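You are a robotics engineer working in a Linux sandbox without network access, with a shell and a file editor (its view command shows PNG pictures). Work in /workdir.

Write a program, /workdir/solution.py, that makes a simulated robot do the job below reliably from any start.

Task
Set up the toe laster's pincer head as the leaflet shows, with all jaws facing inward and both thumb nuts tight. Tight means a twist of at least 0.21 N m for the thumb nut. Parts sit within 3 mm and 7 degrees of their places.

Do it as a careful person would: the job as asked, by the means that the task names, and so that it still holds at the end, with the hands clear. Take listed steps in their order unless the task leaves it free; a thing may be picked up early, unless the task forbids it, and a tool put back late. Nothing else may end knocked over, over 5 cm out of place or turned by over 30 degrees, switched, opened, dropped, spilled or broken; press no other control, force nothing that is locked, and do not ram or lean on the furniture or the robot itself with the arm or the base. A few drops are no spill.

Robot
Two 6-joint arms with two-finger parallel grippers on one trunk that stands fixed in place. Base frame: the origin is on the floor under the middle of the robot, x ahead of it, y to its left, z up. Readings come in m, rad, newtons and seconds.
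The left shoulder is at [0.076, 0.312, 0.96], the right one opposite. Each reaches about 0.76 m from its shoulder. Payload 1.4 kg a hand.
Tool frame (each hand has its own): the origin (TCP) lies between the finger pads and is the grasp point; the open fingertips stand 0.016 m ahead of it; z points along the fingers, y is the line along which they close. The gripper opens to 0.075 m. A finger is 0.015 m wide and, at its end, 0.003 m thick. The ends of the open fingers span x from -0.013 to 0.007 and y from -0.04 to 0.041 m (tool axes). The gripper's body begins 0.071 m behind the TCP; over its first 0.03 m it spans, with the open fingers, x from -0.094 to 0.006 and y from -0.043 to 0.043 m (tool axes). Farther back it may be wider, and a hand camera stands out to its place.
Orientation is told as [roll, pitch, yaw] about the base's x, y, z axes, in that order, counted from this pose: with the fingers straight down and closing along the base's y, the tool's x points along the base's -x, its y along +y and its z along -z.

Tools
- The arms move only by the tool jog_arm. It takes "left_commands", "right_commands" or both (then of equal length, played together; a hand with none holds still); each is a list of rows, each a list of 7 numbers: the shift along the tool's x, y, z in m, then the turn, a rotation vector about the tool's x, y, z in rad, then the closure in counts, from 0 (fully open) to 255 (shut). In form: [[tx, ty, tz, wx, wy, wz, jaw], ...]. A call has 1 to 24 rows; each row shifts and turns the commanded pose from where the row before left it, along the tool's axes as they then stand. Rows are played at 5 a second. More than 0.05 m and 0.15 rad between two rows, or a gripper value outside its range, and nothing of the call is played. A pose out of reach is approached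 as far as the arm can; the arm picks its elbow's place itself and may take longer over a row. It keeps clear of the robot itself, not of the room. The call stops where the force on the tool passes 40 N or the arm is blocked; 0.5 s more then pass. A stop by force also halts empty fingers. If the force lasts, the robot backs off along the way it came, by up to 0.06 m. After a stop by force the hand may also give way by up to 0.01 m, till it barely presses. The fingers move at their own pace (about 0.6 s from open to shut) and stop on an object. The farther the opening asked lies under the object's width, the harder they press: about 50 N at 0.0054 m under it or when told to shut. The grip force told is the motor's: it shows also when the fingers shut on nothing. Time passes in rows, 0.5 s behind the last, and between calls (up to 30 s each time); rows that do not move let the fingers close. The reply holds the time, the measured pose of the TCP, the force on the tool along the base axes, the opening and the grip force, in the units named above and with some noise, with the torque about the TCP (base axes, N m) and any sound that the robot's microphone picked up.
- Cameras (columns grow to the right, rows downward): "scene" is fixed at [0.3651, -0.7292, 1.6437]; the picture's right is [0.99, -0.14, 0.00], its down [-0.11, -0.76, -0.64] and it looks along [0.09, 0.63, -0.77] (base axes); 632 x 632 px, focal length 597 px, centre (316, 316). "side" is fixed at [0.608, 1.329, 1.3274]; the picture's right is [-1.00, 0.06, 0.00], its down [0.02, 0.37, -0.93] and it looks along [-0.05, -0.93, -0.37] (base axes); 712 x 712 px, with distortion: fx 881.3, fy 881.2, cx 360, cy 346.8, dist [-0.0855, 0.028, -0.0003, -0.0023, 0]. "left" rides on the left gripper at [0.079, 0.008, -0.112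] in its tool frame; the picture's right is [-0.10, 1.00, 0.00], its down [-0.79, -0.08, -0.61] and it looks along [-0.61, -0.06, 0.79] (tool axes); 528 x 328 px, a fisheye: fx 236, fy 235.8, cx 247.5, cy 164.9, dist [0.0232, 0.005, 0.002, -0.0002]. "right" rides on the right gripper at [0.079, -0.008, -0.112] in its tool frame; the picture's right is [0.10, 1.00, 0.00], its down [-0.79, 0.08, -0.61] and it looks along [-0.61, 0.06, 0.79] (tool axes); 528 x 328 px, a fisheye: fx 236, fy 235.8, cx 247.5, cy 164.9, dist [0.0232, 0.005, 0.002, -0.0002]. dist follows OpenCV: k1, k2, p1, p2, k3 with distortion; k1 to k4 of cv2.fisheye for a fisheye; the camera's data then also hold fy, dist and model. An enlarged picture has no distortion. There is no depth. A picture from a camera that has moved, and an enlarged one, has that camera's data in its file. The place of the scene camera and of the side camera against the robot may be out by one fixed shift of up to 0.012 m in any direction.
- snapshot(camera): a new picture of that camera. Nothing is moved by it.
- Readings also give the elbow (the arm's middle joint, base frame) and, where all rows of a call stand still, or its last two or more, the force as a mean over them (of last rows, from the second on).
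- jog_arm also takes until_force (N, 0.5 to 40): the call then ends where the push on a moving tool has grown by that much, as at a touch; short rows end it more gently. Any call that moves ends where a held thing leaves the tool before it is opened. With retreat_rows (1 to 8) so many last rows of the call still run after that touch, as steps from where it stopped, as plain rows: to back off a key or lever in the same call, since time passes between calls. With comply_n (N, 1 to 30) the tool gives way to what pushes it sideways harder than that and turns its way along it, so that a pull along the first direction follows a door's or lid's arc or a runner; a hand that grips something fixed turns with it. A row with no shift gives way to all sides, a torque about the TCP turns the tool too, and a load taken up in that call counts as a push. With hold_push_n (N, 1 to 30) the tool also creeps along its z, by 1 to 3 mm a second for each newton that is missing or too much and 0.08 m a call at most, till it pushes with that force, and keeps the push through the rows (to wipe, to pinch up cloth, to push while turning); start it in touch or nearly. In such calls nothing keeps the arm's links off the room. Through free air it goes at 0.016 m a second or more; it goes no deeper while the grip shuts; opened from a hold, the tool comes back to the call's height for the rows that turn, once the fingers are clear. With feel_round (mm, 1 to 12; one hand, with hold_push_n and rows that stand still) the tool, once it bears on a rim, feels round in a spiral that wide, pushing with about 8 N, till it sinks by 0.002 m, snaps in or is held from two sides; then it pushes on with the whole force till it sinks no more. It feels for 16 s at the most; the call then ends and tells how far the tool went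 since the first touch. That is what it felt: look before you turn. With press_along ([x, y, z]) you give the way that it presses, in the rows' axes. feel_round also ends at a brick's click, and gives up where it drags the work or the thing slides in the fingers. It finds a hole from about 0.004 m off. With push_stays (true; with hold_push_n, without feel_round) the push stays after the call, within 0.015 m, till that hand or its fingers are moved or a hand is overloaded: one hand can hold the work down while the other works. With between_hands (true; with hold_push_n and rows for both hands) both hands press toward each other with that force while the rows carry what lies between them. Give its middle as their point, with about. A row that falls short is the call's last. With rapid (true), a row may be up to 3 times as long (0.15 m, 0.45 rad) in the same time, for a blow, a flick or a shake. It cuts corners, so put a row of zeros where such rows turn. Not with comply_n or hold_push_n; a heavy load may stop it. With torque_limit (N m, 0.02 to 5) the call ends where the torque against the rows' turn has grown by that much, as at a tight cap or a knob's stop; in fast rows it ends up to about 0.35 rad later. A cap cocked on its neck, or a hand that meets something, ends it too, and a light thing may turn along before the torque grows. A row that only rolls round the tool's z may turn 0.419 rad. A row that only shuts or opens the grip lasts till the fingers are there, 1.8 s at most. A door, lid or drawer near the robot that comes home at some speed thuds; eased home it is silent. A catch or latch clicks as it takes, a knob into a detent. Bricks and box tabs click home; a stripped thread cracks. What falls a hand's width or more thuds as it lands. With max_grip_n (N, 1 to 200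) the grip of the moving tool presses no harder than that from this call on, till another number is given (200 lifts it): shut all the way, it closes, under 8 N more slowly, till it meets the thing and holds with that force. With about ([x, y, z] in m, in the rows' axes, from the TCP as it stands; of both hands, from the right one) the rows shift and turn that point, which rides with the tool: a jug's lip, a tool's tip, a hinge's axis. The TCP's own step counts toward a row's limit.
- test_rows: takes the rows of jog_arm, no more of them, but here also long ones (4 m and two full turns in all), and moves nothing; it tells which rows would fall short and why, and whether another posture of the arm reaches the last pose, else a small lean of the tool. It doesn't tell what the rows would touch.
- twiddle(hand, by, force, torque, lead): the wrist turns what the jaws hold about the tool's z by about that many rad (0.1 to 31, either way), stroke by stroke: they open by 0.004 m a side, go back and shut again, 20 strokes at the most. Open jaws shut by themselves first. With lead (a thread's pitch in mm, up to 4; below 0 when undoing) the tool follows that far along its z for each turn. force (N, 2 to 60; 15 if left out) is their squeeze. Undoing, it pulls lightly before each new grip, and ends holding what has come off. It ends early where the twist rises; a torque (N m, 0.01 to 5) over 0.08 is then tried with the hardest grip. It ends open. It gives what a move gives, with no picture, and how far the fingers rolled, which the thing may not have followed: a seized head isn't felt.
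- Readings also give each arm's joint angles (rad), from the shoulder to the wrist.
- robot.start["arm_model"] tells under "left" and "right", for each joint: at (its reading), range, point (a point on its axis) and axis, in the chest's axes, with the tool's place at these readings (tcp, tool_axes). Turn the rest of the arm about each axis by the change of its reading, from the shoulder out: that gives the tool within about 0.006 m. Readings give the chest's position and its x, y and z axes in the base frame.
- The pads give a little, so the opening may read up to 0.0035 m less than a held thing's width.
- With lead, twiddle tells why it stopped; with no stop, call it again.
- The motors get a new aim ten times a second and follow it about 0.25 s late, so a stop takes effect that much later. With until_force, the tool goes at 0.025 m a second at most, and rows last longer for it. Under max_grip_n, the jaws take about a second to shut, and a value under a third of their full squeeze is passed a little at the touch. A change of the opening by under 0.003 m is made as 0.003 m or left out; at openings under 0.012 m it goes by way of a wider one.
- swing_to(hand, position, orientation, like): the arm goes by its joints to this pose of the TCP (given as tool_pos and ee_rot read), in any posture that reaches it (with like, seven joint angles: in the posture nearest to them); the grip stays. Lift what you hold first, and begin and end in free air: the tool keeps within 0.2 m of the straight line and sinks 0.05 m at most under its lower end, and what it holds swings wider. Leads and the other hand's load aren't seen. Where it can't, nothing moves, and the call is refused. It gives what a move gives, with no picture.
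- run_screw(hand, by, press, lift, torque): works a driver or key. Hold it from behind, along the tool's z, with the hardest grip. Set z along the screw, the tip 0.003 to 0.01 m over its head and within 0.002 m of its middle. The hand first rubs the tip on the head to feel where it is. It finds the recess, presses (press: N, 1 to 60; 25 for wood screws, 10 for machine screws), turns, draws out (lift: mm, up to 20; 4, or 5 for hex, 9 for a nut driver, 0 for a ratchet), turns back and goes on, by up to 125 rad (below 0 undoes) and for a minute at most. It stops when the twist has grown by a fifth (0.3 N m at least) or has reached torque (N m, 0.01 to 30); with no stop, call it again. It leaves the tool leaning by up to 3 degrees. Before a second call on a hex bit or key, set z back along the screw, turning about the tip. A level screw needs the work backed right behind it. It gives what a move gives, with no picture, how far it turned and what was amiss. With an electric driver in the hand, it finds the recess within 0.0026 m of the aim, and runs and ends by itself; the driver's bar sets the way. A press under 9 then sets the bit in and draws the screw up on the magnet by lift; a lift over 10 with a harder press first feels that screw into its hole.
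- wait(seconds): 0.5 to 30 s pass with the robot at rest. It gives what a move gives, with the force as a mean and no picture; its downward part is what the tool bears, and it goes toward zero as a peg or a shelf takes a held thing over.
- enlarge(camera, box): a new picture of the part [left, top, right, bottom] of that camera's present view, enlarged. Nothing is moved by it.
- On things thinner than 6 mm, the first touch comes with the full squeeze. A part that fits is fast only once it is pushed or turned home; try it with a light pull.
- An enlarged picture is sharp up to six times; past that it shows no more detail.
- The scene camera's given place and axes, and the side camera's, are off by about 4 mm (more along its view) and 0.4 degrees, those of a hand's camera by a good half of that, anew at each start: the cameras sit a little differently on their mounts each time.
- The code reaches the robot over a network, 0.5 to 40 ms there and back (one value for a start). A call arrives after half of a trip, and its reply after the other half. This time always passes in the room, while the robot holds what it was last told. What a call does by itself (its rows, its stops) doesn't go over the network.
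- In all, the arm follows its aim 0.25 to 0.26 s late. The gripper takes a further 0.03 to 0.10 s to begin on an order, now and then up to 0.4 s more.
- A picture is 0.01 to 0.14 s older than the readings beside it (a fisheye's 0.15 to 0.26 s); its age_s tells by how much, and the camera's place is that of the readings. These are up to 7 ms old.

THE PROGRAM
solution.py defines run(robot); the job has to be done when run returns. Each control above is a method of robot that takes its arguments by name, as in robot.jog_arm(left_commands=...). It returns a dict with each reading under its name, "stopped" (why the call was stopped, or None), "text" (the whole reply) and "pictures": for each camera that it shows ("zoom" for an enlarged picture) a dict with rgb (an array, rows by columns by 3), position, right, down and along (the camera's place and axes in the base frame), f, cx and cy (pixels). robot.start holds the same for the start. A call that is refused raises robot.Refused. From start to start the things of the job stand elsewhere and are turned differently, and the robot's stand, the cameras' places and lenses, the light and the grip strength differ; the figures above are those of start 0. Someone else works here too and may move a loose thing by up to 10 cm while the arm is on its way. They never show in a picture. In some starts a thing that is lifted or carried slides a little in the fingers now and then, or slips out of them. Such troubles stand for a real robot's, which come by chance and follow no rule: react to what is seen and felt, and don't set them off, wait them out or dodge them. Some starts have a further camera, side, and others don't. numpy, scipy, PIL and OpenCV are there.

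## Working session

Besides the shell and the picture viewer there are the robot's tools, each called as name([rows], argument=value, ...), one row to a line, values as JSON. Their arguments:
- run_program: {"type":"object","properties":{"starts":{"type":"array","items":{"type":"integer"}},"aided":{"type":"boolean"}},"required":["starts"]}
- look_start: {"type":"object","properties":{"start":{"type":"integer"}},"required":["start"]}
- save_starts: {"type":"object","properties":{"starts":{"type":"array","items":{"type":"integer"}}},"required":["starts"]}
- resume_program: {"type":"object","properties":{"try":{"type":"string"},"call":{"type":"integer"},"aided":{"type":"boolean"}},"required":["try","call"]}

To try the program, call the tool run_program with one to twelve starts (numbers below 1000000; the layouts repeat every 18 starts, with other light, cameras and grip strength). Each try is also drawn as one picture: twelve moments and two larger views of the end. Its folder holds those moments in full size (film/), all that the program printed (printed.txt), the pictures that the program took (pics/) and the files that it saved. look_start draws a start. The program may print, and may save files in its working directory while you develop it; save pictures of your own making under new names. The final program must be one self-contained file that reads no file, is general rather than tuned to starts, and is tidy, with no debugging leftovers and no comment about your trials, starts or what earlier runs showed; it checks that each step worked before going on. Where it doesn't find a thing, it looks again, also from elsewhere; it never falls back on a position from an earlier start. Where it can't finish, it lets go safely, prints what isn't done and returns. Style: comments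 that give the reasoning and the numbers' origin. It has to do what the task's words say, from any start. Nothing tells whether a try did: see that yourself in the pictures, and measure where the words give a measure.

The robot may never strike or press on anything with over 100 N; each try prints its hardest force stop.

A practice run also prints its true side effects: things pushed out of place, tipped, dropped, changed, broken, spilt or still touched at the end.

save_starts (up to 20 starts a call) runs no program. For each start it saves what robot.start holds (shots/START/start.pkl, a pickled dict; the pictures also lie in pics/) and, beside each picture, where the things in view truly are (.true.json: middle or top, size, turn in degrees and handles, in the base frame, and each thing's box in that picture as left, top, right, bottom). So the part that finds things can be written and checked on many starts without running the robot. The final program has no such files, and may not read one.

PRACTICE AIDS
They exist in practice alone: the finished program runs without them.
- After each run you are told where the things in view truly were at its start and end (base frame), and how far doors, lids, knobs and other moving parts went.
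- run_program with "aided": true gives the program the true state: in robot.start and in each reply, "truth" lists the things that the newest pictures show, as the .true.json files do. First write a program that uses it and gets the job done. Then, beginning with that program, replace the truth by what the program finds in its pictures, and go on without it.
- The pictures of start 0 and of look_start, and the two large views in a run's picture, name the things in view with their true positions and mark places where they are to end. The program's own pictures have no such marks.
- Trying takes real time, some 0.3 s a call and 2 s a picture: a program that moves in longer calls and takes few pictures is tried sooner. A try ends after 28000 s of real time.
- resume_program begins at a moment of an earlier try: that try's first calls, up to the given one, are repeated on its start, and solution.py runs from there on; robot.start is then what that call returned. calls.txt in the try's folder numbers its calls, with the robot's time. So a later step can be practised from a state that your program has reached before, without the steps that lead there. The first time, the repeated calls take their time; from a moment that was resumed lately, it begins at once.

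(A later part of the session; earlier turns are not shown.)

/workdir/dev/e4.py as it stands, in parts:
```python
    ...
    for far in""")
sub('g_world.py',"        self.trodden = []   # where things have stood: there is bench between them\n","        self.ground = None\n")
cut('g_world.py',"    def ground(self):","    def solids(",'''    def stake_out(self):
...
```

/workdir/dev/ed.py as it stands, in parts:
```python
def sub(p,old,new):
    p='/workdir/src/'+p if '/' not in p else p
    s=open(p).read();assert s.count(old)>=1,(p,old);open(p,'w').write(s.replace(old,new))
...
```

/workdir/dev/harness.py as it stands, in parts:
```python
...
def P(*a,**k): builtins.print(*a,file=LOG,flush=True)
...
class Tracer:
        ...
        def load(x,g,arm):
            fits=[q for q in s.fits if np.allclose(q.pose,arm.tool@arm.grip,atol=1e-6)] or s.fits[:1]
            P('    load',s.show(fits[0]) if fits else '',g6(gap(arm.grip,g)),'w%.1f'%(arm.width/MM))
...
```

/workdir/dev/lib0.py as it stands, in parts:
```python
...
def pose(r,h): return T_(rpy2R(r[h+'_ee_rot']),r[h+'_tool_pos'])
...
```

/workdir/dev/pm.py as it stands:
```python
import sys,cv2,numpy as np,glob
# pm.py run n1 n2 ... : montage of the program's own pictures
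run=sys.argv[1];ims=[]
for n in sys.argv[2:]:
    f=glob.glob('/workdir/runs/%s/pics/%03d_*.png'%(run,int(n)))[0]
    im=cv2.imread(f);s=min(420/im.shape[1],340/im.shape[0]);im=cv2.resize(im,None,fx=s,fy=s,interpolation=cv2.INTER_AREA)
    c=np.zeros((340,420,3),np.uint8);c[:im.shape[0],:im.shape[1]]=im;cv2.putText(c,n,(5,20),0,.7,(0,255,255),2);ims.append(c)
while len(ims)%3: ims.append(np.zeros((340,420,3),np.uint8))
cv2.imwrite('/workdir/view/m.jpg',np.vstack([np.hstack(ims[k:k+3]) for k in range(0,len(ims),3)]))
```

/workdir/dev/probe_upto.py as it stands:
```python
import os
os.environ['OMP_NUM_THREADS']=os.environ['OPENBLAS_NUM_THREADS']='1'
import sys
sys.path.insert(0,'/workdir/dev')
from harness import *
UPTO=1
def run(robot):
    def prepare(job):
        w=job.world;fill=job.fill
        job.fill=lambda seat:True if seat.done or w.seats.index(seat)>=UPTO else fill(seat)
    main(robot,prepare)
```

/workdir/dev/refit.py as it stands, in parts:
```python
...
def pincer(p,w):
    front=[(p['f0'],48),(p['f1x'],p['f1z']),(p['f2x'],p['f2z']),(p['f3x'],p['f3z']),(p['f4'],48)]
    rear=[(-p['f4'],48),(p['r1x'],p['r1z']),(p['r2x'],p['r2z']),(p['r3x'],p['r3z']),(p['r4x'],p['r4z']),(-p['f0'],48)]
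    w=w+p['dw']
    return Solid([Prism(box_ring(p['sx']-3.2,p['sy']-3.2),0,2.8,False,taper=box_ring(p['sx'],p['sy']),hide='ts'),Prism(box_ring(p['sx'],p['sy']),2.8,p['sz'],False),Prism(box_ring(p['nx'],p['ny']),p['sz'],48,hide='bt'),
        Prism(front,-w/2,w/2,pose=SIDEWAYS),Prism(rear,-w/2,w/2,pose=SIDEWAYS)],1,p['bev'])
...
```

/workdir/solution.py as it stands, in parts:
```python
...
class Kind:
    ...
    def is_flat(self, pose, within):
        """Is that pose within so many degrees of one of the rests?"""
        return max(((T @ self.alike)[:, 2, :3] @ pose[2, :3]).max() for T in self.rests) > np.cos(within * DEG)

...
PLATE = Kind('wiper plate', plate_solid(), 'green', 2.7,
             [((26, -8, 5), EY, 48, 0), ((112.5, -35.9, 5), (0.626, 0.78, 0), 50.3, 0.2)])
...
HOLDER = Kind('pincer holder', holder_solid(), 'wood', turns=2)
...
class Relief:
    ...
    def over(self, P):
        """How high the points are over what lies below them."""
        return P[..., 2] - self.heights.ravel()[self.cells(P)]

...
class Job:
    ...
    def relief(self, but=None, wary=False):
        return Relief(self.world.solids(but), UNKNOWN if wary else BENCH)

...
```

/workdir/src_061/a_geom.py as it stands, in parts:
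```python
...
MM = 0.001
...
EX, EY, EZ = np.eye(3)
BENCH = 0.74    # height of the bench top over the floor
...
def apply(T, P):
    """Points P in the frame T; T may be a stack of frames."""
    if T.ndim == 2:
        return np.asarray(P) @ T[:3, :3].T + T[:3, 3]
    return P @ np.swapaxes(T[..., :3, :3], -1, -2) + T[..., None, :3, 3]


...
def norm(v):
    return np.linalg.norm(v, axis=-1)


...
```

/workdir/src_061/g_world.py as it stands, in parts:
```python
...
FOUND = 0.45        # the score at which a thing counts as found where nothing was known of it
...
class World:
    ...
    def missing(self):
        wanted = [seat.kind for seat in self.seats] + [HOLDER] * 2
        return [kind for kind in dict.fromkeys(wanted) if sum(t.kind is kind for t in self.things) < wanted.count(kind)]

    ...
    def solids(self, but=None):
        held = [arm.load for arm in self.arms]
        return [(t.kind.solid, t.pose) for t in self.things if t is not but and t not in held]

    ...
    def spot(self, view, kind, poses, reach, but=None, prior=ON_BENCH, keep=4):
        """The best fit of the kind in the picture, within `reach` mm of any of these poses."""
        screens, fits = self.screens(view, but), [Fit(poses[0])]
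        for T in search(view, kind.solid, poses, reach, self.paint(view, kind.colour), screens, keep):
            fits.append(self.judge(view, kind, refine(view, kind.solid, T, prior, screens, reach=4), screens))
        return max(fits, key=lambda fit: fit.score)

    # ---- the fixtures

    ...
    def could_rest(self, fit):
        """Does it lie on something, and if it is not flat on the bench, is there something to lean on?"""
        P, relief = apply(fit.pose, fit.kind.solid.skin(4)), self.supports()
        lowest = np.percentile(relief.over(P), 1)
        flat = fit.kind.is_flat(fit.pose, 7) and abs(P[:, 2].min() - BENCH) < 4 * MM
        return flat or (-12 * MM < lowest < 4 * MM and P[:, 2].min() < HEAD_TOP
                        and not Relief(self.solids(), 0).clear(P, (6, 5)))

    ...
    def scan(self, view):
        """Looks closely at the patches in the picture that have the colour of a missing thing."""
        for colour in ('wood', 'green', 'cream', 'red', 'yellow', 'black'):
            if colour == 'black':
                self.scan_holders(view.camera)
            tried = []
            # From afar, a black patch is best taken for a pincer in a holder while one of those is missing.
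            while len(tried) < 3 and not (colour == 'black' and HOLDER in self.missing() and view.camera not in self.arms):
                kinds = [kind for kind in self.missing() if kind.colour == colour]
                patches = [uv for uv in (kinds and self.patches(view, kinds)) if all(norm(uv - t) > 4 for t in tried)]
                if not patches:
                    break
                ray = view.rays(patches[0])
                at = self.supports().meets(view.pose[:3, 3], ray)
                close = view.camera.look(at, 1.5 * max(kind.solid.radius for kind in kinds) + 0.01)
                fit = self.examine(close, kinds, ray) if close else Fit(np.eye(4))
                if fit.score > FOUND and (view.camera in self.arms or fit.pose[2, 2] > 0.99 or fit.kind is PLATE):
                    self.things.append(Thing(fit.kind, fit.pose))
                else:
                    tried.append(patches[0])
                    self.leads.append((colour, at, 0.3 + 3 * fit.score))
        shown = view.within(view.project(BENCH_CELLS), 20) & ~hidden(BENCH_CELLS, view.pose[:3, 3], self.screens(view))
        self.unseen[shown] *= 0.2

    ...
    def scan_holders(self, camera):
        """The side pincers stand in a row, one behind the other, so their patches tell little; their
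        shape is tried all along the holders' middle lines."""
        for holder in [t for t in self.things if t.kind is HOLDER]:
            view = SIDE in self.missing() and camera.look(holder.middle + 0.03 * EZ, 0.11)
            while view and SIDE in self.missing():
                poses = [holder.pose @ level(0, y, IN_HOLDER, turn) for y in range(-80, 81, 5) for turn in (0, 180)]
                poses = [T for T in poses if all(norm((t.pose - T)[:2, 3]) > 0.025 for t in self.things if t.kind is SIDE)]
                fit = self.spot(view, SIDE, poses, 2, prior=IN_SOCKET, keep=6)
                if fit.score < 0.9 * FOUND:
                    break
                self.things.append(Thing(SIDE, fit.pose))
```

run_program(starts=[372,374,376,377,387,388])

```text
start 372: the program ran to its end; ended at 1480 s after 871 calls; force stops 0; side effects: none; picture: runs/061_start372/film.png
truly, at the start (base frame, m): toe pincer middle [0.559, -0.33, 0.777], turned 3.0 degrees; corner pincer middle [0.299, 0.371, 0.777], turned 147.0 degrees; corner pincer middle [0.366, -0.424, 0.777], turned 97.0 degrees; side pincer middle [0.339, 0.224, 0.783], turned -111.0 degrees; side pincer middle [0.289, -0.321, 0.783], turned -103.0 degrees; side pincer middle [0.306, 0.139, 0.783], turned -111.0 degrees; side pincer middle [0.289, 0.096, 0.783], turned -111.0 degrees; insole pad middle [0.439, 0.105, 0.75], turned 11.0 degrees; last guide middle [0.258, -0.182, 0.759], turned -171.0 degrees; wiper plate middle [0.532, 0.316, 0.745], turned -56.0 degrees; wiper plate middle [0.486, -0.474, 0.745], turned 65.0 degrees; thumb nut middle [0.538, 0.109, 0.748], turned -134.0 degrees; thumb nut middle [0.45, -0.268, 0.748], turned 115.0 degrees; pincer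 holder middle [0.318, 0.159, 0.75], turned -111.0 degrees; pincer holder middle [0.281, -0.376, 0.75], turned -103.0 degrees
truly, at the end (base frame, m): toe pincer middle [0.499, -0.1, 0.789], turned -90.0 degrees; corner pincer middle [0.482, -0.135, 0.789], turned -137.0 degrees; corner pincer middle [0.482, -0.066, 0.789], turned -43.0 degrees; side pincer middle [0.405, -0.154, 0.789], turned 170.0 degrees; side pincer middle [0.446, -0.047, 0.789], turned -13.0 degrees; side pincer middle [0.404, -0.046, 0.789], turned 10.0 degrees; side pincer middle [0.446, -0.153, 0.789], turned -167.0 degrees; insole pad middle [0.435, -0.1, 0.8], turned -90.0 degrees; last guide middle [0.34, -0.1, 0.799], turned -90.0 degrees; wiper plate middle [0.465, -0.029, 0.833], turned -90.0 degrees; wiper plate middle [0.466, -0.17, 0.833], turned 90.0 degrees; thumb nut middle [0.397, -0.212, 0.846], turned -93.0 degrees; thumb nut middle [0.397, 0.012, 0.846], turned 85.0 degrees; pincer holder middle [0.28, -0.376, 0.75], turned -102.0 degrees
The head is set up and both thumb nuts are tight.

start 374: the program ran to its end; ended at 1460 s after 821 calls; force stops 0; side effects: none; picture: runs/061_start374/film.png
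truly, at the start (base frame, m): toe pincer middle [0.415, -0.432, 0.777], turned 5.0 degrees; corner pincer middle [0.359, 0.292, 0.777], turned 179.0 degrees; corner pincer middle [0.211, -0.209, 0.777], turned 108.0 degrees; side pincer middle [0.22, 0.165, 0.783], turned -94.0 degrees; side pincer middle [0.258, -0.418, 0.783], turned -88.0 degrees; side pincer middle [0.214, 0.073, 0.783], turned -94.0 degrees; side pincer middle [0.211, 0.027, 0.783], turned -94.0 degrees; insole pad middle [0.336, 0.032, 0.75], turned 88.0 degrees; last guide middle [0.193, -0.467, 0.759], turned -105.0 degrees; wiper plate middle [0.463, 0.21, 0.745], turned 177.0 degrees; wiper plate middle [0.487, -0.48, 0.745], turned 78.0 degrees; thumb nut middle [0.192, -0.109, 0.748], turned 97.0 degrees; thumb nut middle [0.62, -0.347, 0.748], turned 104.0 degrees; pincer holder middle [0.22, 0.096, 0.75], turned -94.0 degrees; pincer holder middle [0.264, -0.473, 0.75], turned -88.0 degrees
truly, at the end (base frame, m): toe pincer middle [0.448, -0.15, 0.789], turned -90.0 degrees; corner pincer middle [0.432, -0.185, 0.789], turned -137.0 degrees; corner pincer middle [0.432, -0.115, 0.789], turned -43.0 degrees; side pincer middle [0.355, -0.096, 0.789], turned 11.0 degrees; side pincer middle [0.395, -0.203, 0.789], turned -167.0 degrees; side pincer middle [0.355, -0.204, 0.789], turned 169.0 degrees; side pincer middle [0.396, -0.097, 0.789], turned -13.0 degrees; insole pad middle [0.385, -0.15, 0.8], turned -90.0 degrees; last guide middle [0.29, -0.15, 0.799], turned -90.0 degrees; wiper plate middle [0.415, -0.08, 0.833], turned -90.0 degrees; wiper plate middle [0.415, -0.22, 0.833], turned 90.0 degrees; thumb nut middle [0.347, -0.262, 0.846], turned 141.0 degrees; thumb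 nut middle [0.347, -0.038, 0.846], turned 100.0 degrees; pincer holder middle [0.264, -0.472, 0.75], turned -88.0 degrees
The head is set up and both thumb nuts are tight.

start 376: the program ran to its end; ended at 1613 s after 996 calls; force stops 0; side effects: none; picture: runs/061_start376/film.png
truly, at the start (base frame, m): toe pincer middle [0.527, -0.199, 0.777], turned 164.0 degrees; corner pincer middle [0.329, 0.417, 0.777], turned -21.0 degrees; corner pincer middle [0.287, -0.084, 0.777], turned 36.0 degrees; side pincer middle [0.347, 0.292, 0.783], turned -58.0 degrees; side pincer middle [0.344, -0.204, 0.783], turned -75.0 degrees; side pincer middle [0.395, 0.214, 0.783], turned -58.0 degrees; side pincer middle [0.419, 0.175, 0.783], turned -58.0 degrees; insole pad middle [0.447, 0.404, 0.75], turned 19.0 degrees; last guide middle [0.607, -0.249, 0.759], turned -51.0 degrees; wiper plate middle [0.586, 0.428, 0.745], turned 169.0 degrees; wiper plate middle [0.56, -0.37, 0.745], turned 86.0 degrees; thumb nut middle [0.508, 0.168, 0.748], turned 50.0 degrees; thumb nut middle [0.718, -0.16, 0.748], turned 107.0 degrees; pincer holder middle [0.387, 0.236, 0.75], turned -58.0 degrees; pincer holder middle [0.363, -0.256, 0.75], turned -75.0 degrees
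truly, at the end (base frame, m): toe pincer middle [0.549, 0.0, 0.789], turned -90.0 degrees; corner pincer middle [0.533, -0.035, 0.789], turned -137.0 degrees; corner pincer middle [0.532, 0.035, 0.789], turned -43.0 degrees; side pincer middle [0.496, 0.053, 0.789], turned -12.0 degrees; side pincer middle [0.496, -0.053, 0.789], turned -167.0 degrees; side pincer middle [0.455, 0.053, 0.789], turned 11.0 degrees; side pincer middle [0.455, -0.054, 0.789], turned 169.0 degrees; insole pad middle [0.485, 0.0, 0.8], turned -91.0 degrees; last guide middle [0.39, 0.0, 0.799], turned -90.0 degrees; wiper plate middle [0.516, 0.071, 0.833], turned -89.0 degrees; wiper plate middle [0.516, -0.071, 0.833], turned 89.0 degrees; thumb nut middle [0.447, -0.112, 0.846], turned 104.0 degrees; thumb nut middle [0.447, 0.112, 0.846], turned 89.0 degrees; pincer holder middle [0.362, -0.256, 0.75], turned -74.0 degrees
Setback: the right arm was held up.
Setback: the left arm was held up.
Setback: the left arm was held up.
Setback: the left arm was held up.
The head is set up and both thumb nuts are tight.

start 377: the program ran to its end; ended at 1542 s after 880 calls; force stops 0; side effects: none; picture: runs/061_start377/film.png
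truly, at the start (base frame, m): toe pincer middle [0.573, -0.624, 0.777], turned 15.0 degrees; corner pincer middle [0.469, 0.071, 0.777], turned 141.0 degrees; corner pincer middle [0.29, -0.318, 0.777], turned 45.0 degrees; side pincer middle [0.341, 0.186, 0.783], turned -75.0 degrees; side pincer middle [0.373, -0.437, 0.783], turned -94.0 degrees; side pincer middle [0.365, 0.098, 0.783], turned -75.0 degrees; side pincer middle [0.376, 0.053, 0.783], turned -75.0 degrees; insole pad middle [0.328, -0.131, 0.75], turned 164.0 degrees; last guide middle [0.604, -0.421, 0.759], turned 18.0 degrees; wiper plate middle [0.625, 0.155, 0.745], turned -62.0 degrees; wiper plate middle [0.52, -0.527, 0.745], turned 90.0 degrees; thumb nut middle [0.498, 0.003, 0.748], turned 48.0 degrees; thumb nut middle [0.584, -0.364, 0.748], turned 94.0 degrees; pincer holder middle [0.373, -0.492, 0.75], turned -94.0 degrees; pincer holder middle [0.363, 0.121, 0.75], turned -75.0 degrees
truly, at the end (base frame, m): toe pincer middle [0.548, -0.2, 0.789], turned -90.0 degrees; corner pincer middle [0.533, -0.235, 0.789], turned -138.0 degrees; corner pincer middle [0.532, -0.166, 0.789], turned -43.0 degrees; side pincer middle [0.454, -0.254, 0.789], turned 170.0 degrees; side pincer middle [0.496, -0.147, 0.789], turned -13.0 degrees; side pincer middle [0.454, -0.146, 0.789], turned 10.0 degrees; side pincer middle [0.495, -0.253, 0.789], turned -167.0 degrees; insole pad middle [0.485, -0.2, 0.8], turned -88.0 degrees; last guide middle [0.39, -0.2, 0.799], turned -90.0 degrees; wiper plate middle [0.515, -0.13, 0.833], turned -90.0 degrees; wiper plate middle [0.515, -0.271, 0.833], turned 90.0 degrees; thumb nut middle [0.447, -0.088, 0.846], turned 29.0 degrees; thumb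 nut middle [0.447, -0.312, 0.846], turned -74.0 degrees; pincer holder middle [0.372, -0.492, 0.75], turned -94.0 degrees
The head is set up and both thumb nuts are tight.

start 387: the program ran to its end; ended at 1698 s after 940 calls; force stops 0; side effects: none; picture: runs/061_start387/film.png
truly, at the start (base frame, m): toe pincer middle [0.326, -0.299, 0.777], turned 164.0 degrees; corner pincer middle [0.241, 0.298, 0.777], turned -45.0 degrees; corner pincer middle [0.187, -0.43, 0.777], turned 130.0 degrees; side pincer middle [0.274, 0.238, 0.783], turned -96.0 degrees; side pincer middle [0.248, -0.31, 0.783], turned -88.0 degrees; side pincer middle [0.265, 0.146, 0.783], turned -96.0 degrees; side pincer middle [0.26, 0.101, 0.783], turned -96.0 degrees; insole pad middle [0.428, 0.099, 0.75], turned 60.0 degrees; last guide middle [0.642, -0.273, 0.759], turned -61.0 degrees; wiper plate middle [0.424, 0.215, 0.745], turned -91.0 degrees; wiper plate middle [0.488, -0.454, 0.745], turned 117.0 degrees; thumb nut middle [0.53, 0.325, 0.748], turned 25.0 degrees; thumb nut middle [0.492, -0.319, 0.748], turned 87.0 degrees; pincer holder middle [0.272, 0.169, 0.75], turned -96.0 degrees; pincer holder middle [0.255, -0.365, 0.75], turned -88.0 degrees
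truly, at the end (base frame, m): toe pincer middle [0.448, -0.1, 0.789], turned -88.0 degrees; corner pincer middle [0.432, -0.135, 0.789], turned -138.0 degrees; corner pincer middle [0.432, -0.065, 0.789], turned -43.0 degrees; side pincer middle [0.354, -0.046, 0.789], turned 11.0 degrees; side pincer middle [0.355, -0.154, 0.789], turned 169.0 degrees; side pincer middle [0.396, -0.153, 0.789], turned -167.0 degrees; side pincer middle [0.395, -0.047, 0.789], turned -13.0 degrees; insole pad middle [0.385, -0.1, 0.8], turned -91.0 degrees; last guide middle [0.29, -0.1, 0.799], turned -90.0 degrees; wiper plate middle [0.416, -0.03, 0.833], turned -90.0 degrees; wiper plate middle [0.416, -0.17, 0.833], turned 90.0 degrees; thumb nut middle [0.347, 0.012, 0.846], turned -11.0 degrees; thumb nut middle [0.347, -0.212, 0.846], turned 73.0 degrees; pincer holder middle [0.255, -0.365, 0.75], turned -87.0 degrees
Setback: the right arm was held up.
Setback: no grip takes the side pincer to its place.
The head is set up and both thumb nuts are tight.

start 388: the program ran to its end; ended at 2191 s after 1309 calls; force stops 1, the hardest at 40 N; side effects: none; picture: runs/061_start388/film.png
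truly, at the start (base frame, m): toe pincer middle [0.462, -0.257, 0.777], turned 64.0 degrees; corner pincer middle [0.543, 0.193, 0.777], turned 179.0 degrees; corner pincer middle [0.486, -0.323, 0.777], turned -55.0 degrees; side pincer middle [0.381, 0.279, 0.783], turned -99.0 degrees; side pincer middle [0.36, -0.359, 0.783], turned -66.0 degrees; side pincer middle [0.367, 0.188, 0.783], turned -99.0 degrees; side pincer middle [0.36, 0.143, 0.783], turned -99.0 degrees; insole pad middle [0.665, 0.064, 0.75], turned -171.0 degrees; last guide middle [0.375, -0.112, 0.759], turned 144.0 degrees; wiper plate middle [0.695, 0.287, 0.745], turned 100.0 degrees; wiper plate middle [0.563, -0.434, 0.745], turned 86.0 degrees; thumb nut middle [0.69, -0.161, 0.748], turned -18.0 degrees; thumb nut middle [0.606, -0.283, 0.748], turned 35.0 degrees; pincer holder middle [0.375, 0.21, 0.75], turned -99.0 degrees; pincer holder middle [0.386, -0.407, 0.75], turned -66.0 degrees
truly, at the end (base frame, m): toe pincer middle [0.598, -0.1, 0.789], turned -90.0 degrees; corner pincer middle [0.582, -0.135, 0.789], turned -137.0 degrees; corner pincer middle [0.582, -0.065, 0.789], turned -43.0 degrees; side pincer middle [0.505, -0.046, 0.789], turned 11.0 degrees; side pincer middle [0.504, -0.153, 0.789], turned 169.0 degrees; side pincer middle [0.546, -0.153, 0.789], turned -167.0 degrees; side pincer middle [0.36, 0.142, 0.783], turned -99.0 degrees; insole pad middle [0.535, -0.1, 0.8], turned -89.0 degrees; last guide middle [0.44, -0.1, 0.799], turned -90.0 degrees; wiper plate middle [0.565, -0.03, 0.833], turned -90.0 degrees; wiper plate middle [0.565, -0.171, 0.833], turned 90.0 degrees; thumb nut middle [0.497, -0.212, 0.846], turned -75.0 degrees; thumb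 nut middle [0.497, 0.012, 0.846], turned 64.0 degrees
Setback: the side pincer is not where it was.
Setback: the right arm was held up.
Setback: the side pincer lies otherwise than was thought.
Setback: the side pincer lies otherwise than was thought.
Setback: the side pincer lies otherwise than was thought.
Setback: the right arm was held up.
Setback: the side pincer lies otherwise than was thought.
Setback: the right arm was held up.
The head is set up and both thumb nuts are tight.
```

```bash
cd /workdir; for d in runs/061*; do echo == $d; cat $d/printed.txt | uniq -c; done
```

```text
== runs/061_start372
      1 The head is set up and both thumb nuts are tight.
== runs/061_start374
      1 The head is set up and both thumb nuts are tight.
== runs/061_start376
      1 Setback: the right arm was held up.
      3 Setback: the left arm was held up.
      1 The head is set up and both thumb nuts are tight.
== runs/061_start377
      1 The head is set up and both thumb nuts are tight.
== runs/061_start387
      1 Setback: the right arm was held up.
      1 Setback: no grip takes the side pincer to its place.
      1 The head is set up and both thumb nuts are tight.
== runs/061_start388
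      1 Setback: the side pincer is not where it was.
      1 Setback: the right arm was held up.
      3 Setback: the side pincer lies otherwise than was thought.
      1 Setback: the right arm was held up.
      1 Setback: the side pincer lies otherwise than was thought.
      1 Setback: the right arm was held up.
      1 The head is set up and both thumb nuts are tight.
```

```bash
cd /workdir; cmp solution.py final_061.py && echo same; awk '{printf "%s:%d:%s ", $1,$2,substr($4,1,2)}' runs/061_start388/calls.txt | tr ' ' '\n' | grep -n ":wa" | tr '\n' ' '; grep -v "enlarge$\|jog_arm$\|swing_to$" runs/061_start388/calls.txt | head -20; grep -v "enlarge$\|jog_arm$\|swing_to$" runs/061_start376/calls.txt | head; ls runs/061_start388/film
```

```text
same
477:477:831:wa 595:595:994:wa 874:874:1337:wa 477 831.6 s wait
595 994.6 s wait
874 1337.3 s wait
252 343.1 s wait
432 583.3 s wait
557 750.6 s wait
575 777.9 s wait
00_0s.png
01_61s.png
02_102s.png
03_194s.png
04_336s.png
05_546s.png
06_763s.png
07_1054s.png
08_1298s.png
09_1596s.png
10_1870s.png
11_2191s.png
```

View /workdir/runs/061_start388/film.png

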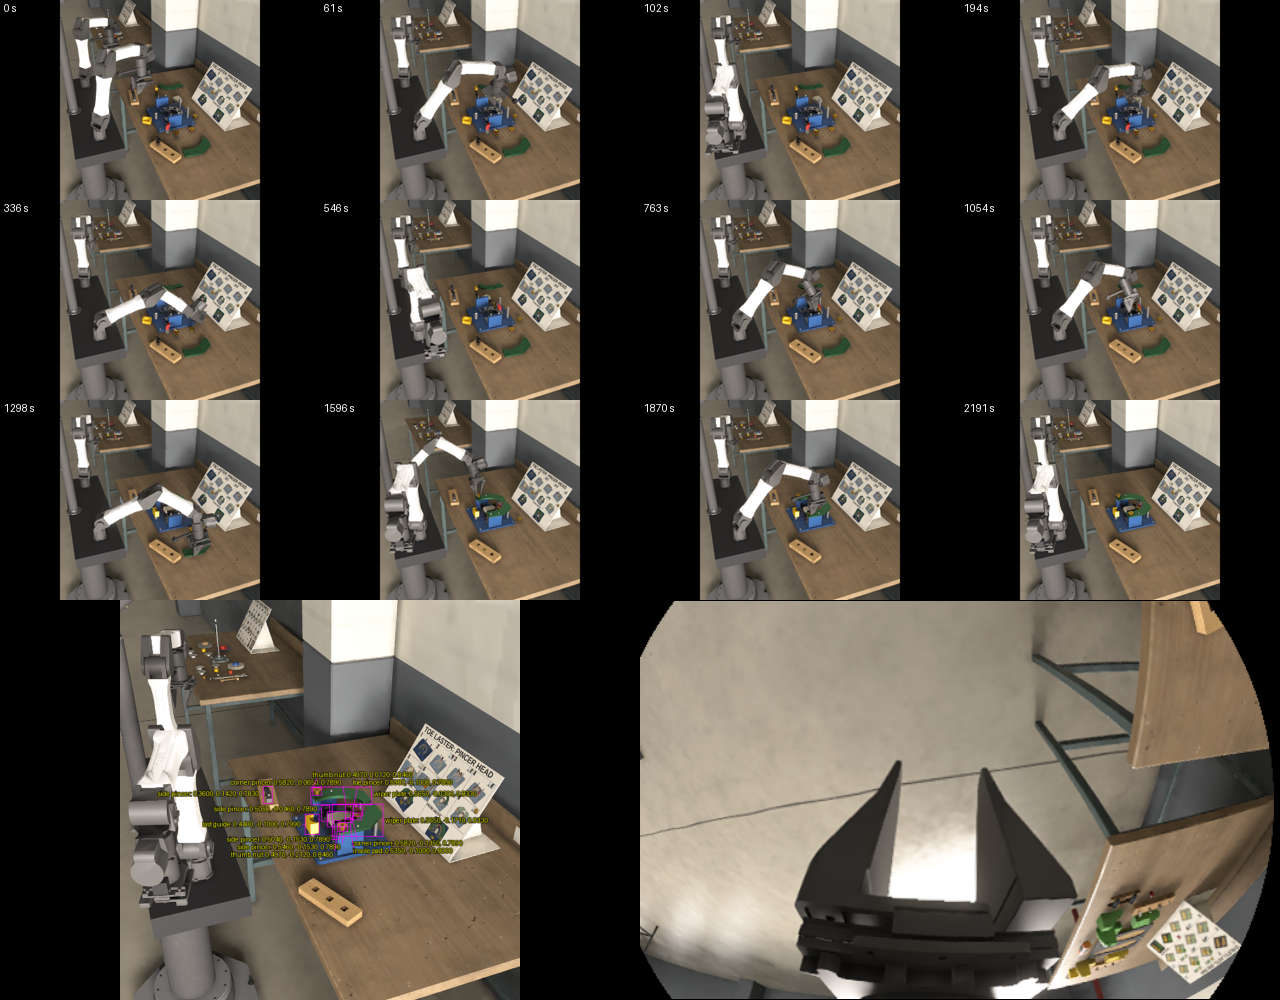

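```bash
cd /workdir; python3 - <<'E'
import json,glob,os
calls=[l.split() for l in open('/workdir/runs/061_start388/calls.txt')]
enl=[c for c in calls if c[3]=='enlarge']
pics=sorted(glob.glob('/workdir/runs/061_start388/pics/*zoom.json'),key=lambda f:int(os.path.basename(f).split('_')[0]))
print(len(enl),len(pics))
for c,f in zip(enl,pics):
    if 670<float(c[1])<1160:
        j=json.load(open(f));p=j['position']
        if p[2]<1.25: print(f"{os.path.basename(f).split('_')[0]}@{float(c[1]):.0f}({p[0]:.2f},{p[1]:.2f},{p[2]:.2f})",end=' ')
E
```

```text
303 303
419@678(0.52,-0.18,0.89) 420@678(0.52,-0.18,0.89) 426@683(0.51,-0.20,0.91) 430@693(0.37,-0.21,0.94) 444@705(0.48,-0.24,1.06) 445@705(0.48,-0.24,1.06) 446@705(0.48,-0.24,1.06) 447@714(0.48,-0.24,1.06) 458@740(0.31,0.06,0.93) 466@748(0.33,0.07,0.91) 468@757(0.43,-0.16,0.93) 469@758(0.43,-0.16,0.93) 473@761(0.43,-0.16,0.91) 474@761(0.43,-0.16,0.91) 483@766(0.43,-0.16,0.90) 484@766(0.43,-0.16,0.90) 489@771(0.41,-0.15,0.93) 494@788(0.31,0.30,0.97) 501@795(0.31,0.30,0.95) 503@799(0.27,0.01,0.95) 514@819(0.21,-0.01,0.93) 520@826(0.23,-0.02,0.91) 538@850(0.33,-0.06,1.00) 539@850(0.33,-0.06,1.00) 540@850(0.33,-0.06,1.00) 541@858(0.33,-0.06,1.00) 544@864(0.39,-0.03,0.97) 551@871(0.40,-0.04,0.95) 554@881(0.50,0.00,0.99) 555@881(0.50,0.00,0.99) 557@882(0.50,0.01,0.97) 558@883(0.50,0.01,0.97) 569@890(0.50,-0.00,0.96) 570@890(0.50,-0.00,0.96) 576@895(0.50,-0.01,0.99) 580@906(0.49,-0.20,0.92) 582@908(0.50,-0.20,0.93) 598@931(0.50,-0.20,0.90) 616@956(0.51,-0.19,0.93) 631@982(0.52,-0.20,0.90) 641@992(0.53,-0.18,0.86) 644@995(0.54,-0.19,0.85) 648@1001(0.24,-0.10,0.89) 658@1015(0.29,-0.07,0.96) 674@1036(0.39,-0.14,0.91) 681@1043(0.39,-0.13,0.90) 684@1052(0.40,-0.11,0.94) 685@1052(0.40,-0.11,0.94) 689@1054(0.40,-0.11,0.91) 690@1054(0.40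,-0.11,0.91) 697@1059(0.40,-0.11,0.90) 698@1066(0.40,-0.11,0.90) 703@1072(0.39,-0.09,0.93) 709@1088(0.59,0.32,0.79) 720@1099(0.59,0.28,0.79) 723@1107(0.37,-0.08,0.86) 724@1108(0.37,-0.08,0.86) 729@1111(0.37,-0.08,0.84) 730@1113(0.37,-0.08,0.84) 745@1123(0.37,-0.08,0.83) 746@1124(0.37,-0.08,0.83) 751@1130(0.34,-0.09,0.85) 756@1144(0.29,-0.05,0.91) 763@1151(0.30,-0.06,0.89) 766@1158(0.45,-0.20,0.94) 767@1158(0.45,-0.20,0.94) 
```

```bash
cd /workdir; python3 dev/pm.py 061_start388 458 469 489 494 514 538 541 544 554 576 580 582 598 616 631 641 644 648
```

```text
(no output)
```

View /workdir/view/m.jpg

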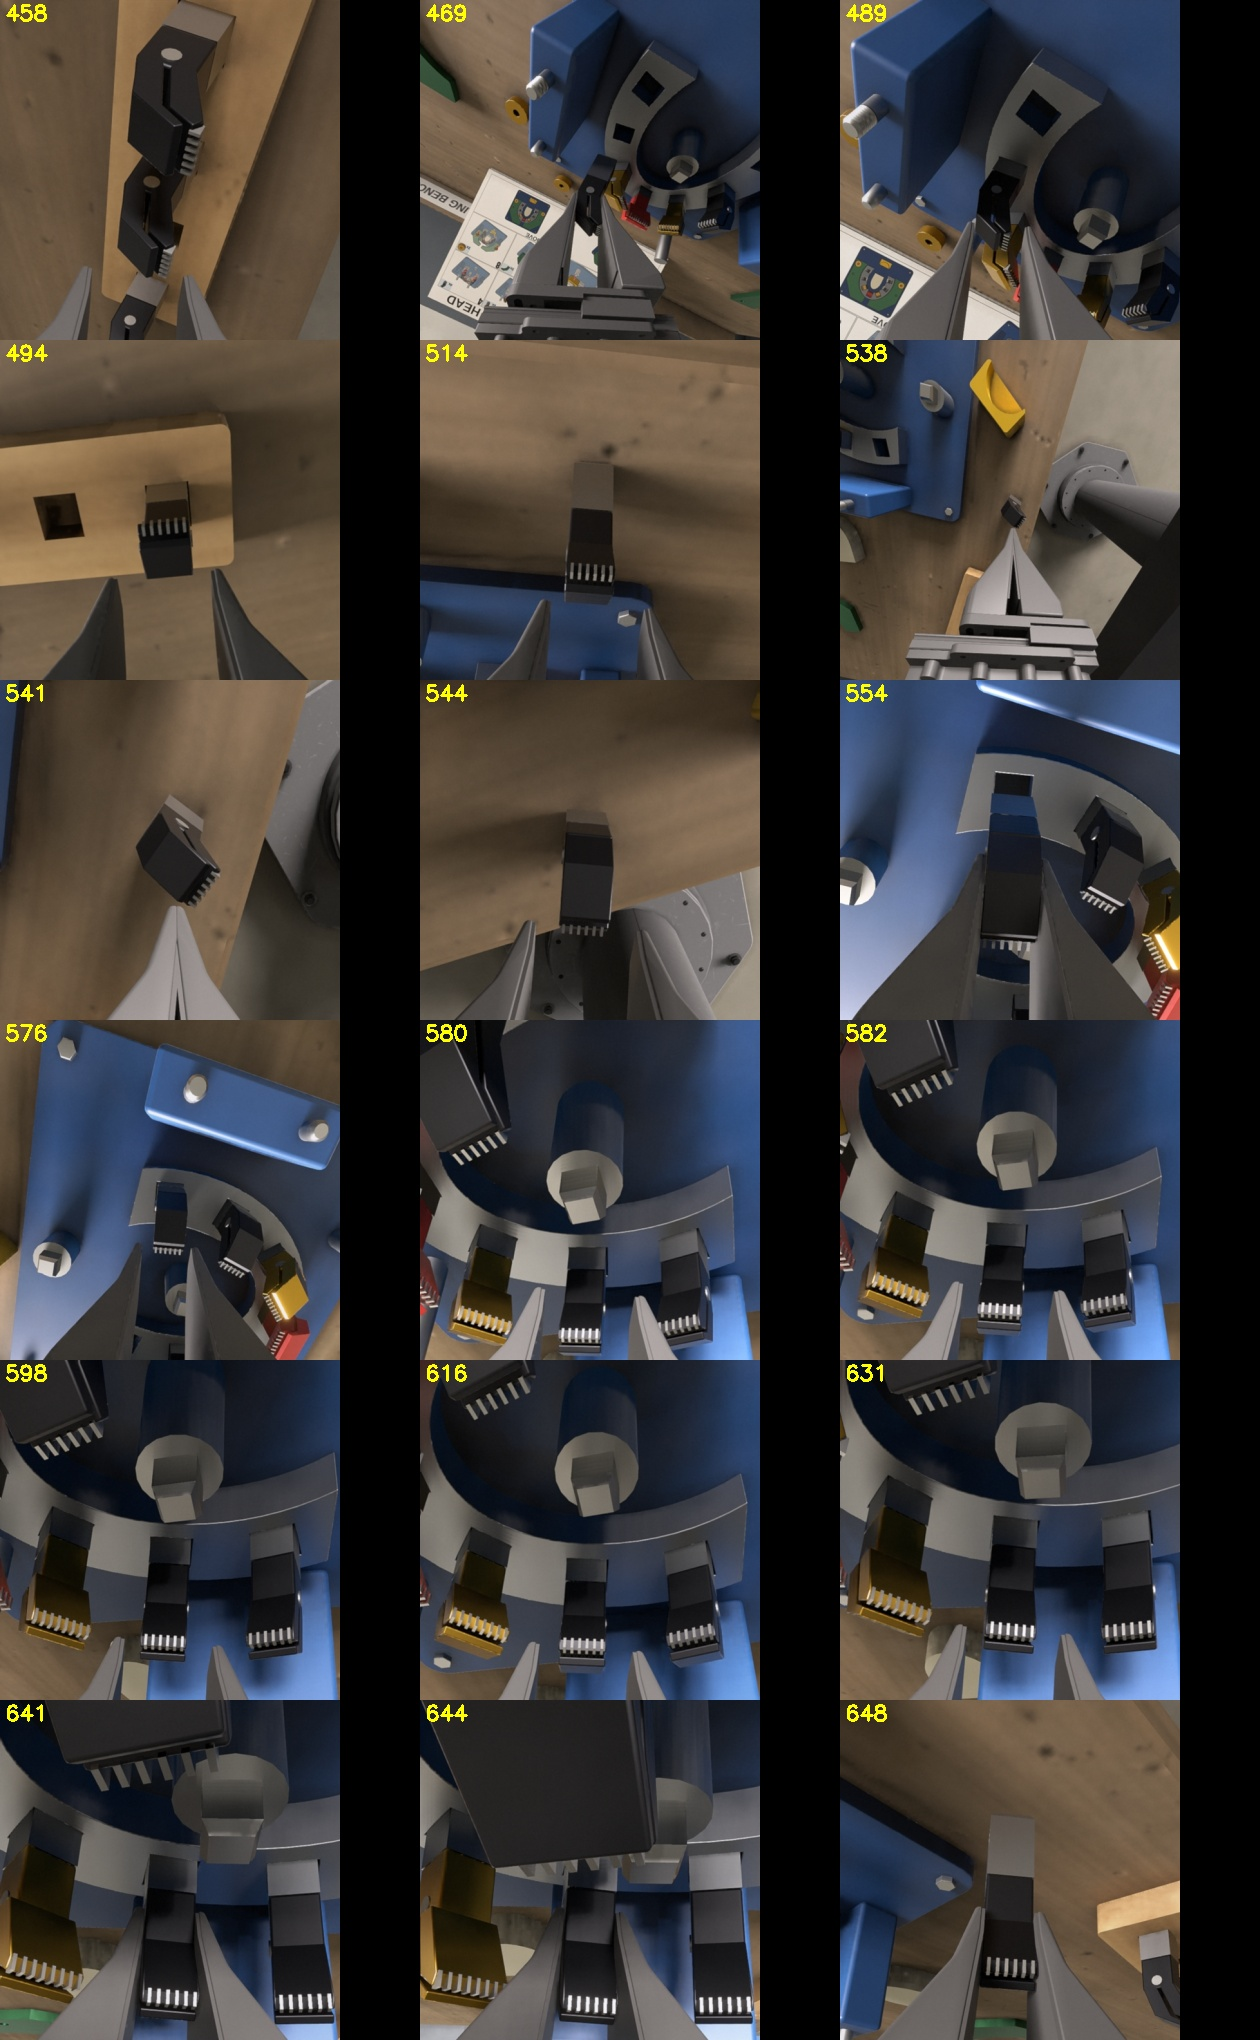

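```bash
cd /workdir; ls runs/061_start388/pics | grep png | sort -n | awk -F_ '($1>426 && $1<458) || ($1>40 && $1<100) {printf "%s ",$1}'; echo; awk '$2>675 && $2<742 {printf "%s:%d:%s ", $1,$2,substr($4,1,3)}' runs/061_start388/calls.txt; echo; for c in 252 432 557 575; do awk -v c=$c '$1>c-4 && $1<c+8 {printf "%s:%d:%s ", $1,$2,substr($4,1,3)}' runs/061_start376/calls.txt; echo; done;  python3 dev/pm.py 061_start388 430 444 445 446 447 458
```

```text
042 044 048 052 055 057 060 064 065 066 067 068 069 070 071 072 073 074 075 076 077 078 079 080 082 083 084 085 086 087 088 093 094 095 096 098 430 432 433 434 435 436 437 438 439 440 441 444 445 446 447 450 451 452 453 454 
375:676:jog 376:677:swi 377:677:swi 378:677:enl 379:677:enl 380:679:jog 381:680:swi 382:680:jog 383:682:jog 384:682:enl 385:686:jog 386:687:jog 387:693:jog 388:693:enl 389:698:jog 390:698:enl 391:698:enl 392:698:enl 393:698:enl 394:698:enl 395:698:enl 396:698:enl 397:699:enl 398:699:enl 399:699:enl 400:700:swi 401:704:jog 402:704:enl 403:704:enl 404:705:enl 405:713:enl 406:724:jog 407:724:enl 408:724:enl 409:725:enl 410:725:enl 411:726:enl 412:731:jog 413:736:jog 414:740:jog 415:740:enl 416:741:jog 417:741:swi 
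249:339:jog 250:339:enl 251:342:jog 252:343:wai 253:343:swi 254:349:jog 255:349:enl 256:349:enl 257:349:enl 258:349:enl 259:349:enl 
429:580:jog 430:580:enl 431:582:jog 432:583:wai 433:584:swi 434:588:jog 435:588:enl 436:588:enl 437:588:enl 438:589:enl 439:589:enl 
554:746:jog 555:746:enl 556:749:jog 557:750:wai 558:751:swi 559:756:jog 560:756:enl 561:756:enl 562:756:enl 563:760:jog 564:760:enl 
572:773:jog 573:773:enl 574:776:jog 575:777:wai 576:778:swi 577:782:jog 578:782:enl 579:783:enl 580:783:enl 581:787:jog 582:787:enl 
```

View /workdir/view/m.jpg

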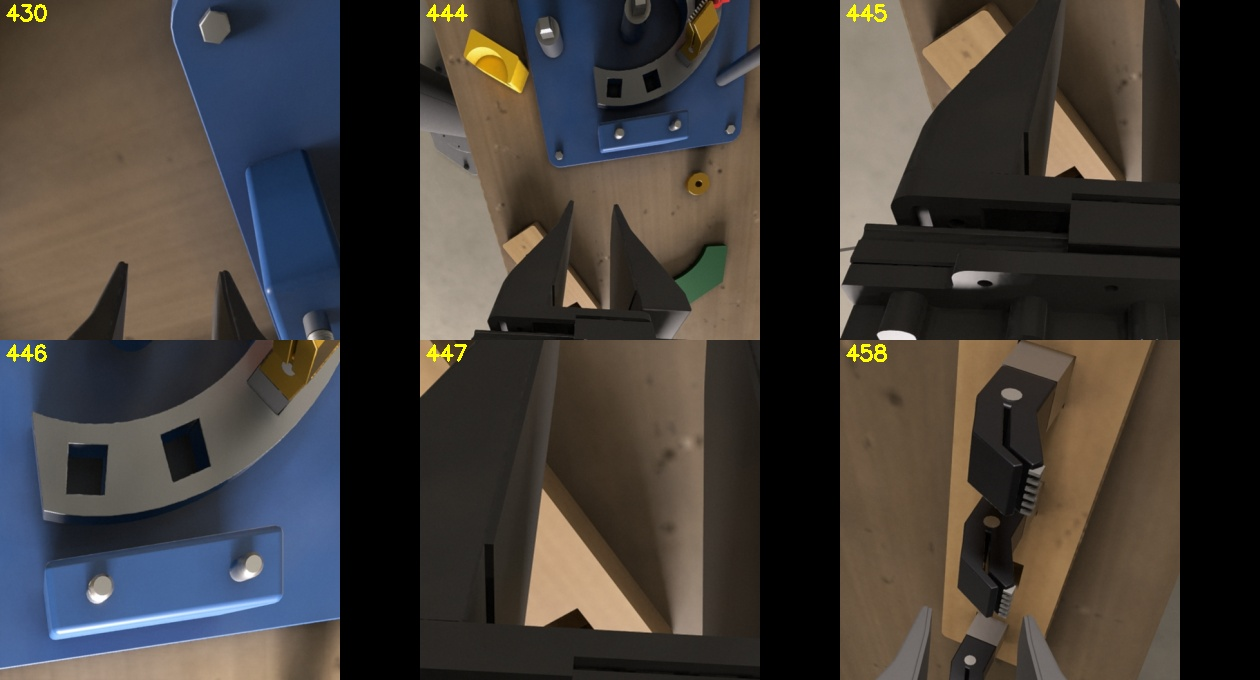

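```bash
cd /workdir; python3 dev/pm.py 061_start388 450 451 452 453 454 64 72 73 74 75 76 77 78 79 80
```

```text
(no output)
```

View /workdir/view/m.jpg

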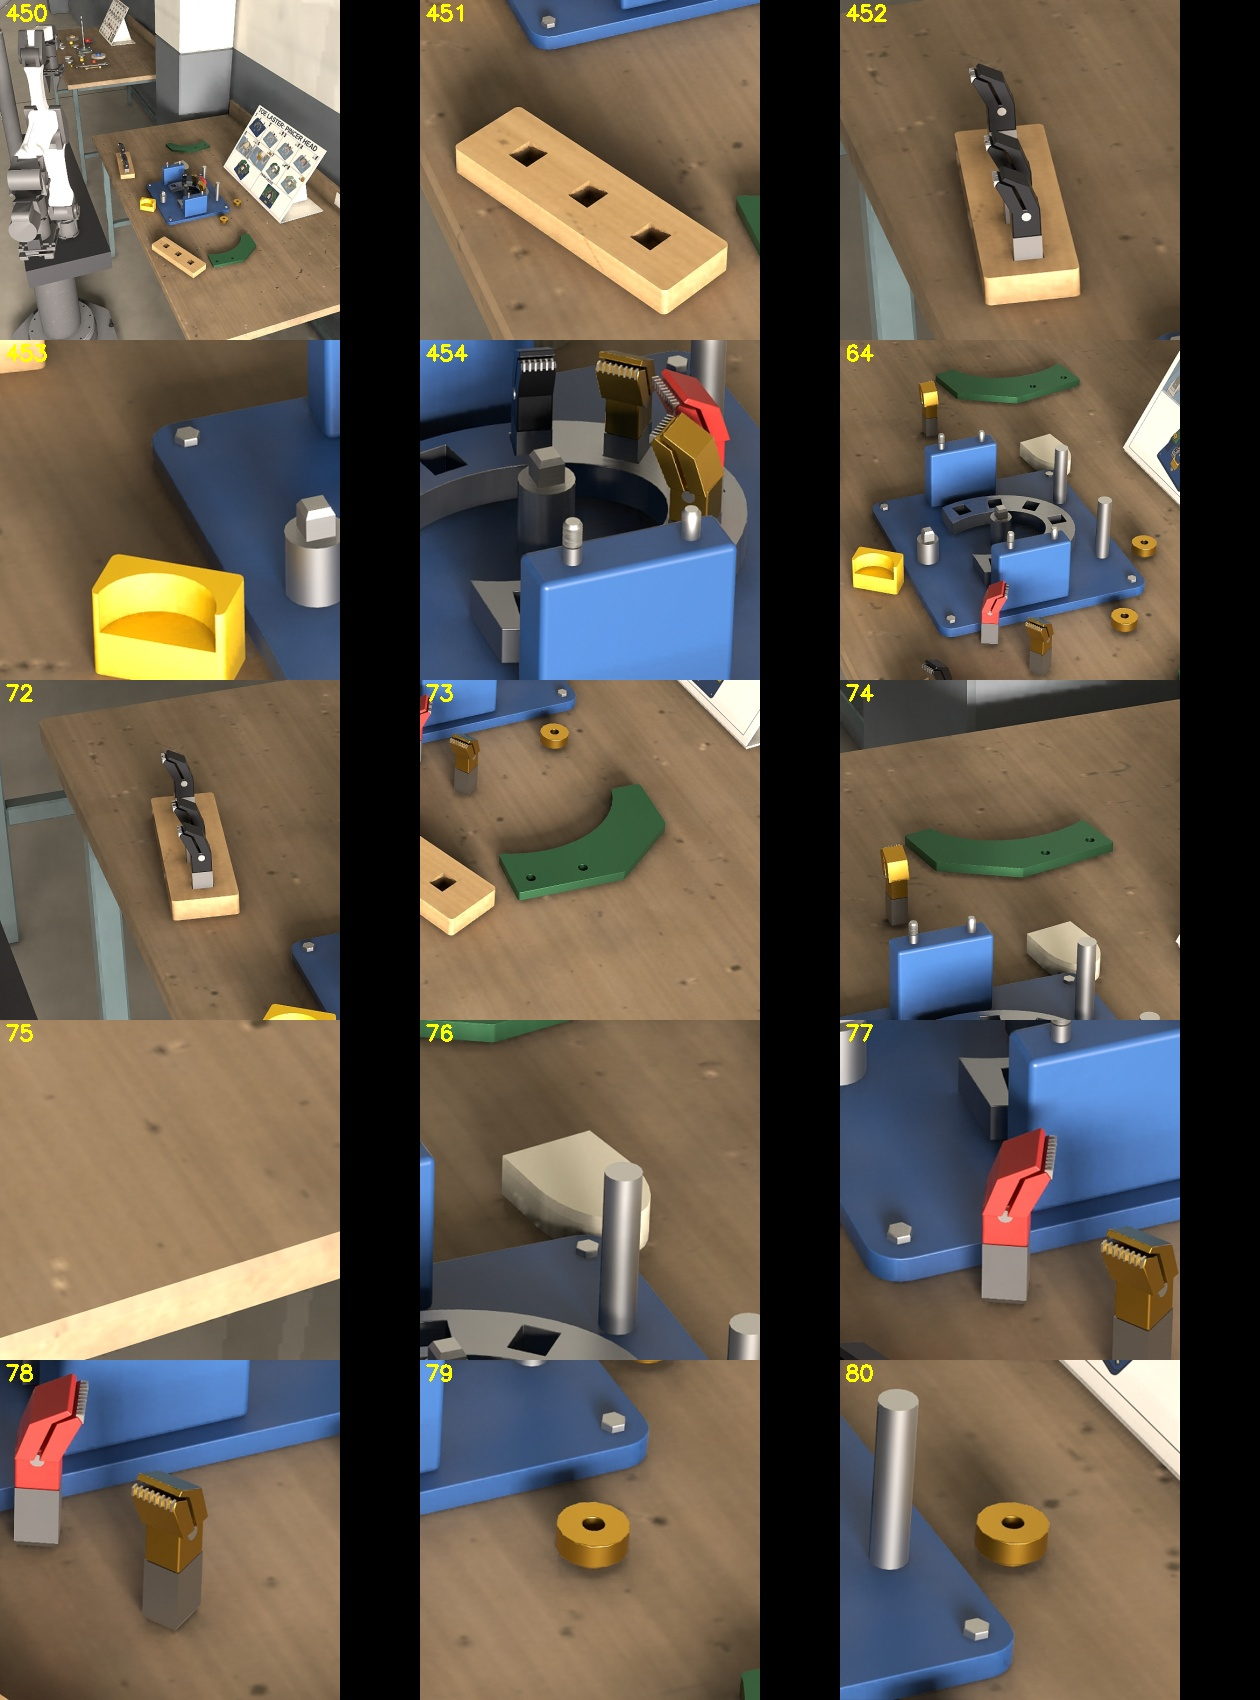

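```bash
cd /workdir/dev; python3 - <<'E'
from ed import *
sub('g_world.py','''        return max(fits, key=lambda fit: fit.score)

    # ---- the fixtures''','''        # No part is under 10 mm thick, so a fit that near to another part has only found that one again.
        others = [apply(T, solid.middle) for solid, T in self.solids(but)]
        return max((fit for fit in fits if not fit.score or all(norm(apply(fit.pose, kind.solid.middle) - others) > 9 * MM)),
                   key=lambda fit: fit.score)

    # ---- the fixtures''')
sub('g_world.py','''        """Does it lie on something, and if it is not flat on the bench, is there something to lean on?"""''',
'''        """Does it lie on something, and not in it? If it is not flat on the bench, is there something to lean on?"""''')
sub('g_world.py','''        flat = fit.kind.is_flat(fit.pose, 7) and abs(P[:, 2].min() - BENCH) < 4 * MM
''','''        buried = np.median(relief.over(P[P[:, 2] < P[:, 2].min() + 3 * MM])) < -6 * MM
        flat = fit.kind.is_flat(fit.pose, 7) and abs(P[:, 2].min() - BENCH) < 4 * MM and not buried
''')
sub('g_world.py','''            # From afar, a black patch is best taken for a pincer in a holder while one of those is missing.
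            while len(tried) < 3 and not (colour == 'black' and HOLDER in self.missing() and view.camera not in self.arms):
''','''            while len(tried) < 3:
''')
sub('g_world.py','''                if fit.score > FOUND and (view.camera in self.arms or fit.pose[2, 2] > 0.99 or fit.kind is PLATE):
''','''                # From afar, a fallen part is easily mistaken, and a shadow may pass for a black pincer.
                plain = colour != 'black' and (fit.pose[2, 2] > 0.99 or fit.kind is PLATE)
                if fit.score > FOUND and (plain or view.camera in self.arms):
''')
sub('g_world.py','''                if fit.score < 0.9 * FOUND:
                    break
''','''                if fit.score < 0.9 * FOUND:
                    # One may hide another, so each holder is worth a look from close by.
                    self.leads += [('black', holder.middle + 0.03 * EZ, 1.5 + fit.score)] * (camera not in self.arms)
                    break
''')
E
sed -n '/^def norm/,/^$/p' ../src/a_geom.py; sed -i 's/^UPTO=1/UPTO=0/' probe_upto.py; python3 build.py >/dev/null; cp probe_upto.py ../solution.py
```

```text
def norm(v):
    return np.linalg.norm(v, axis=-1)
```

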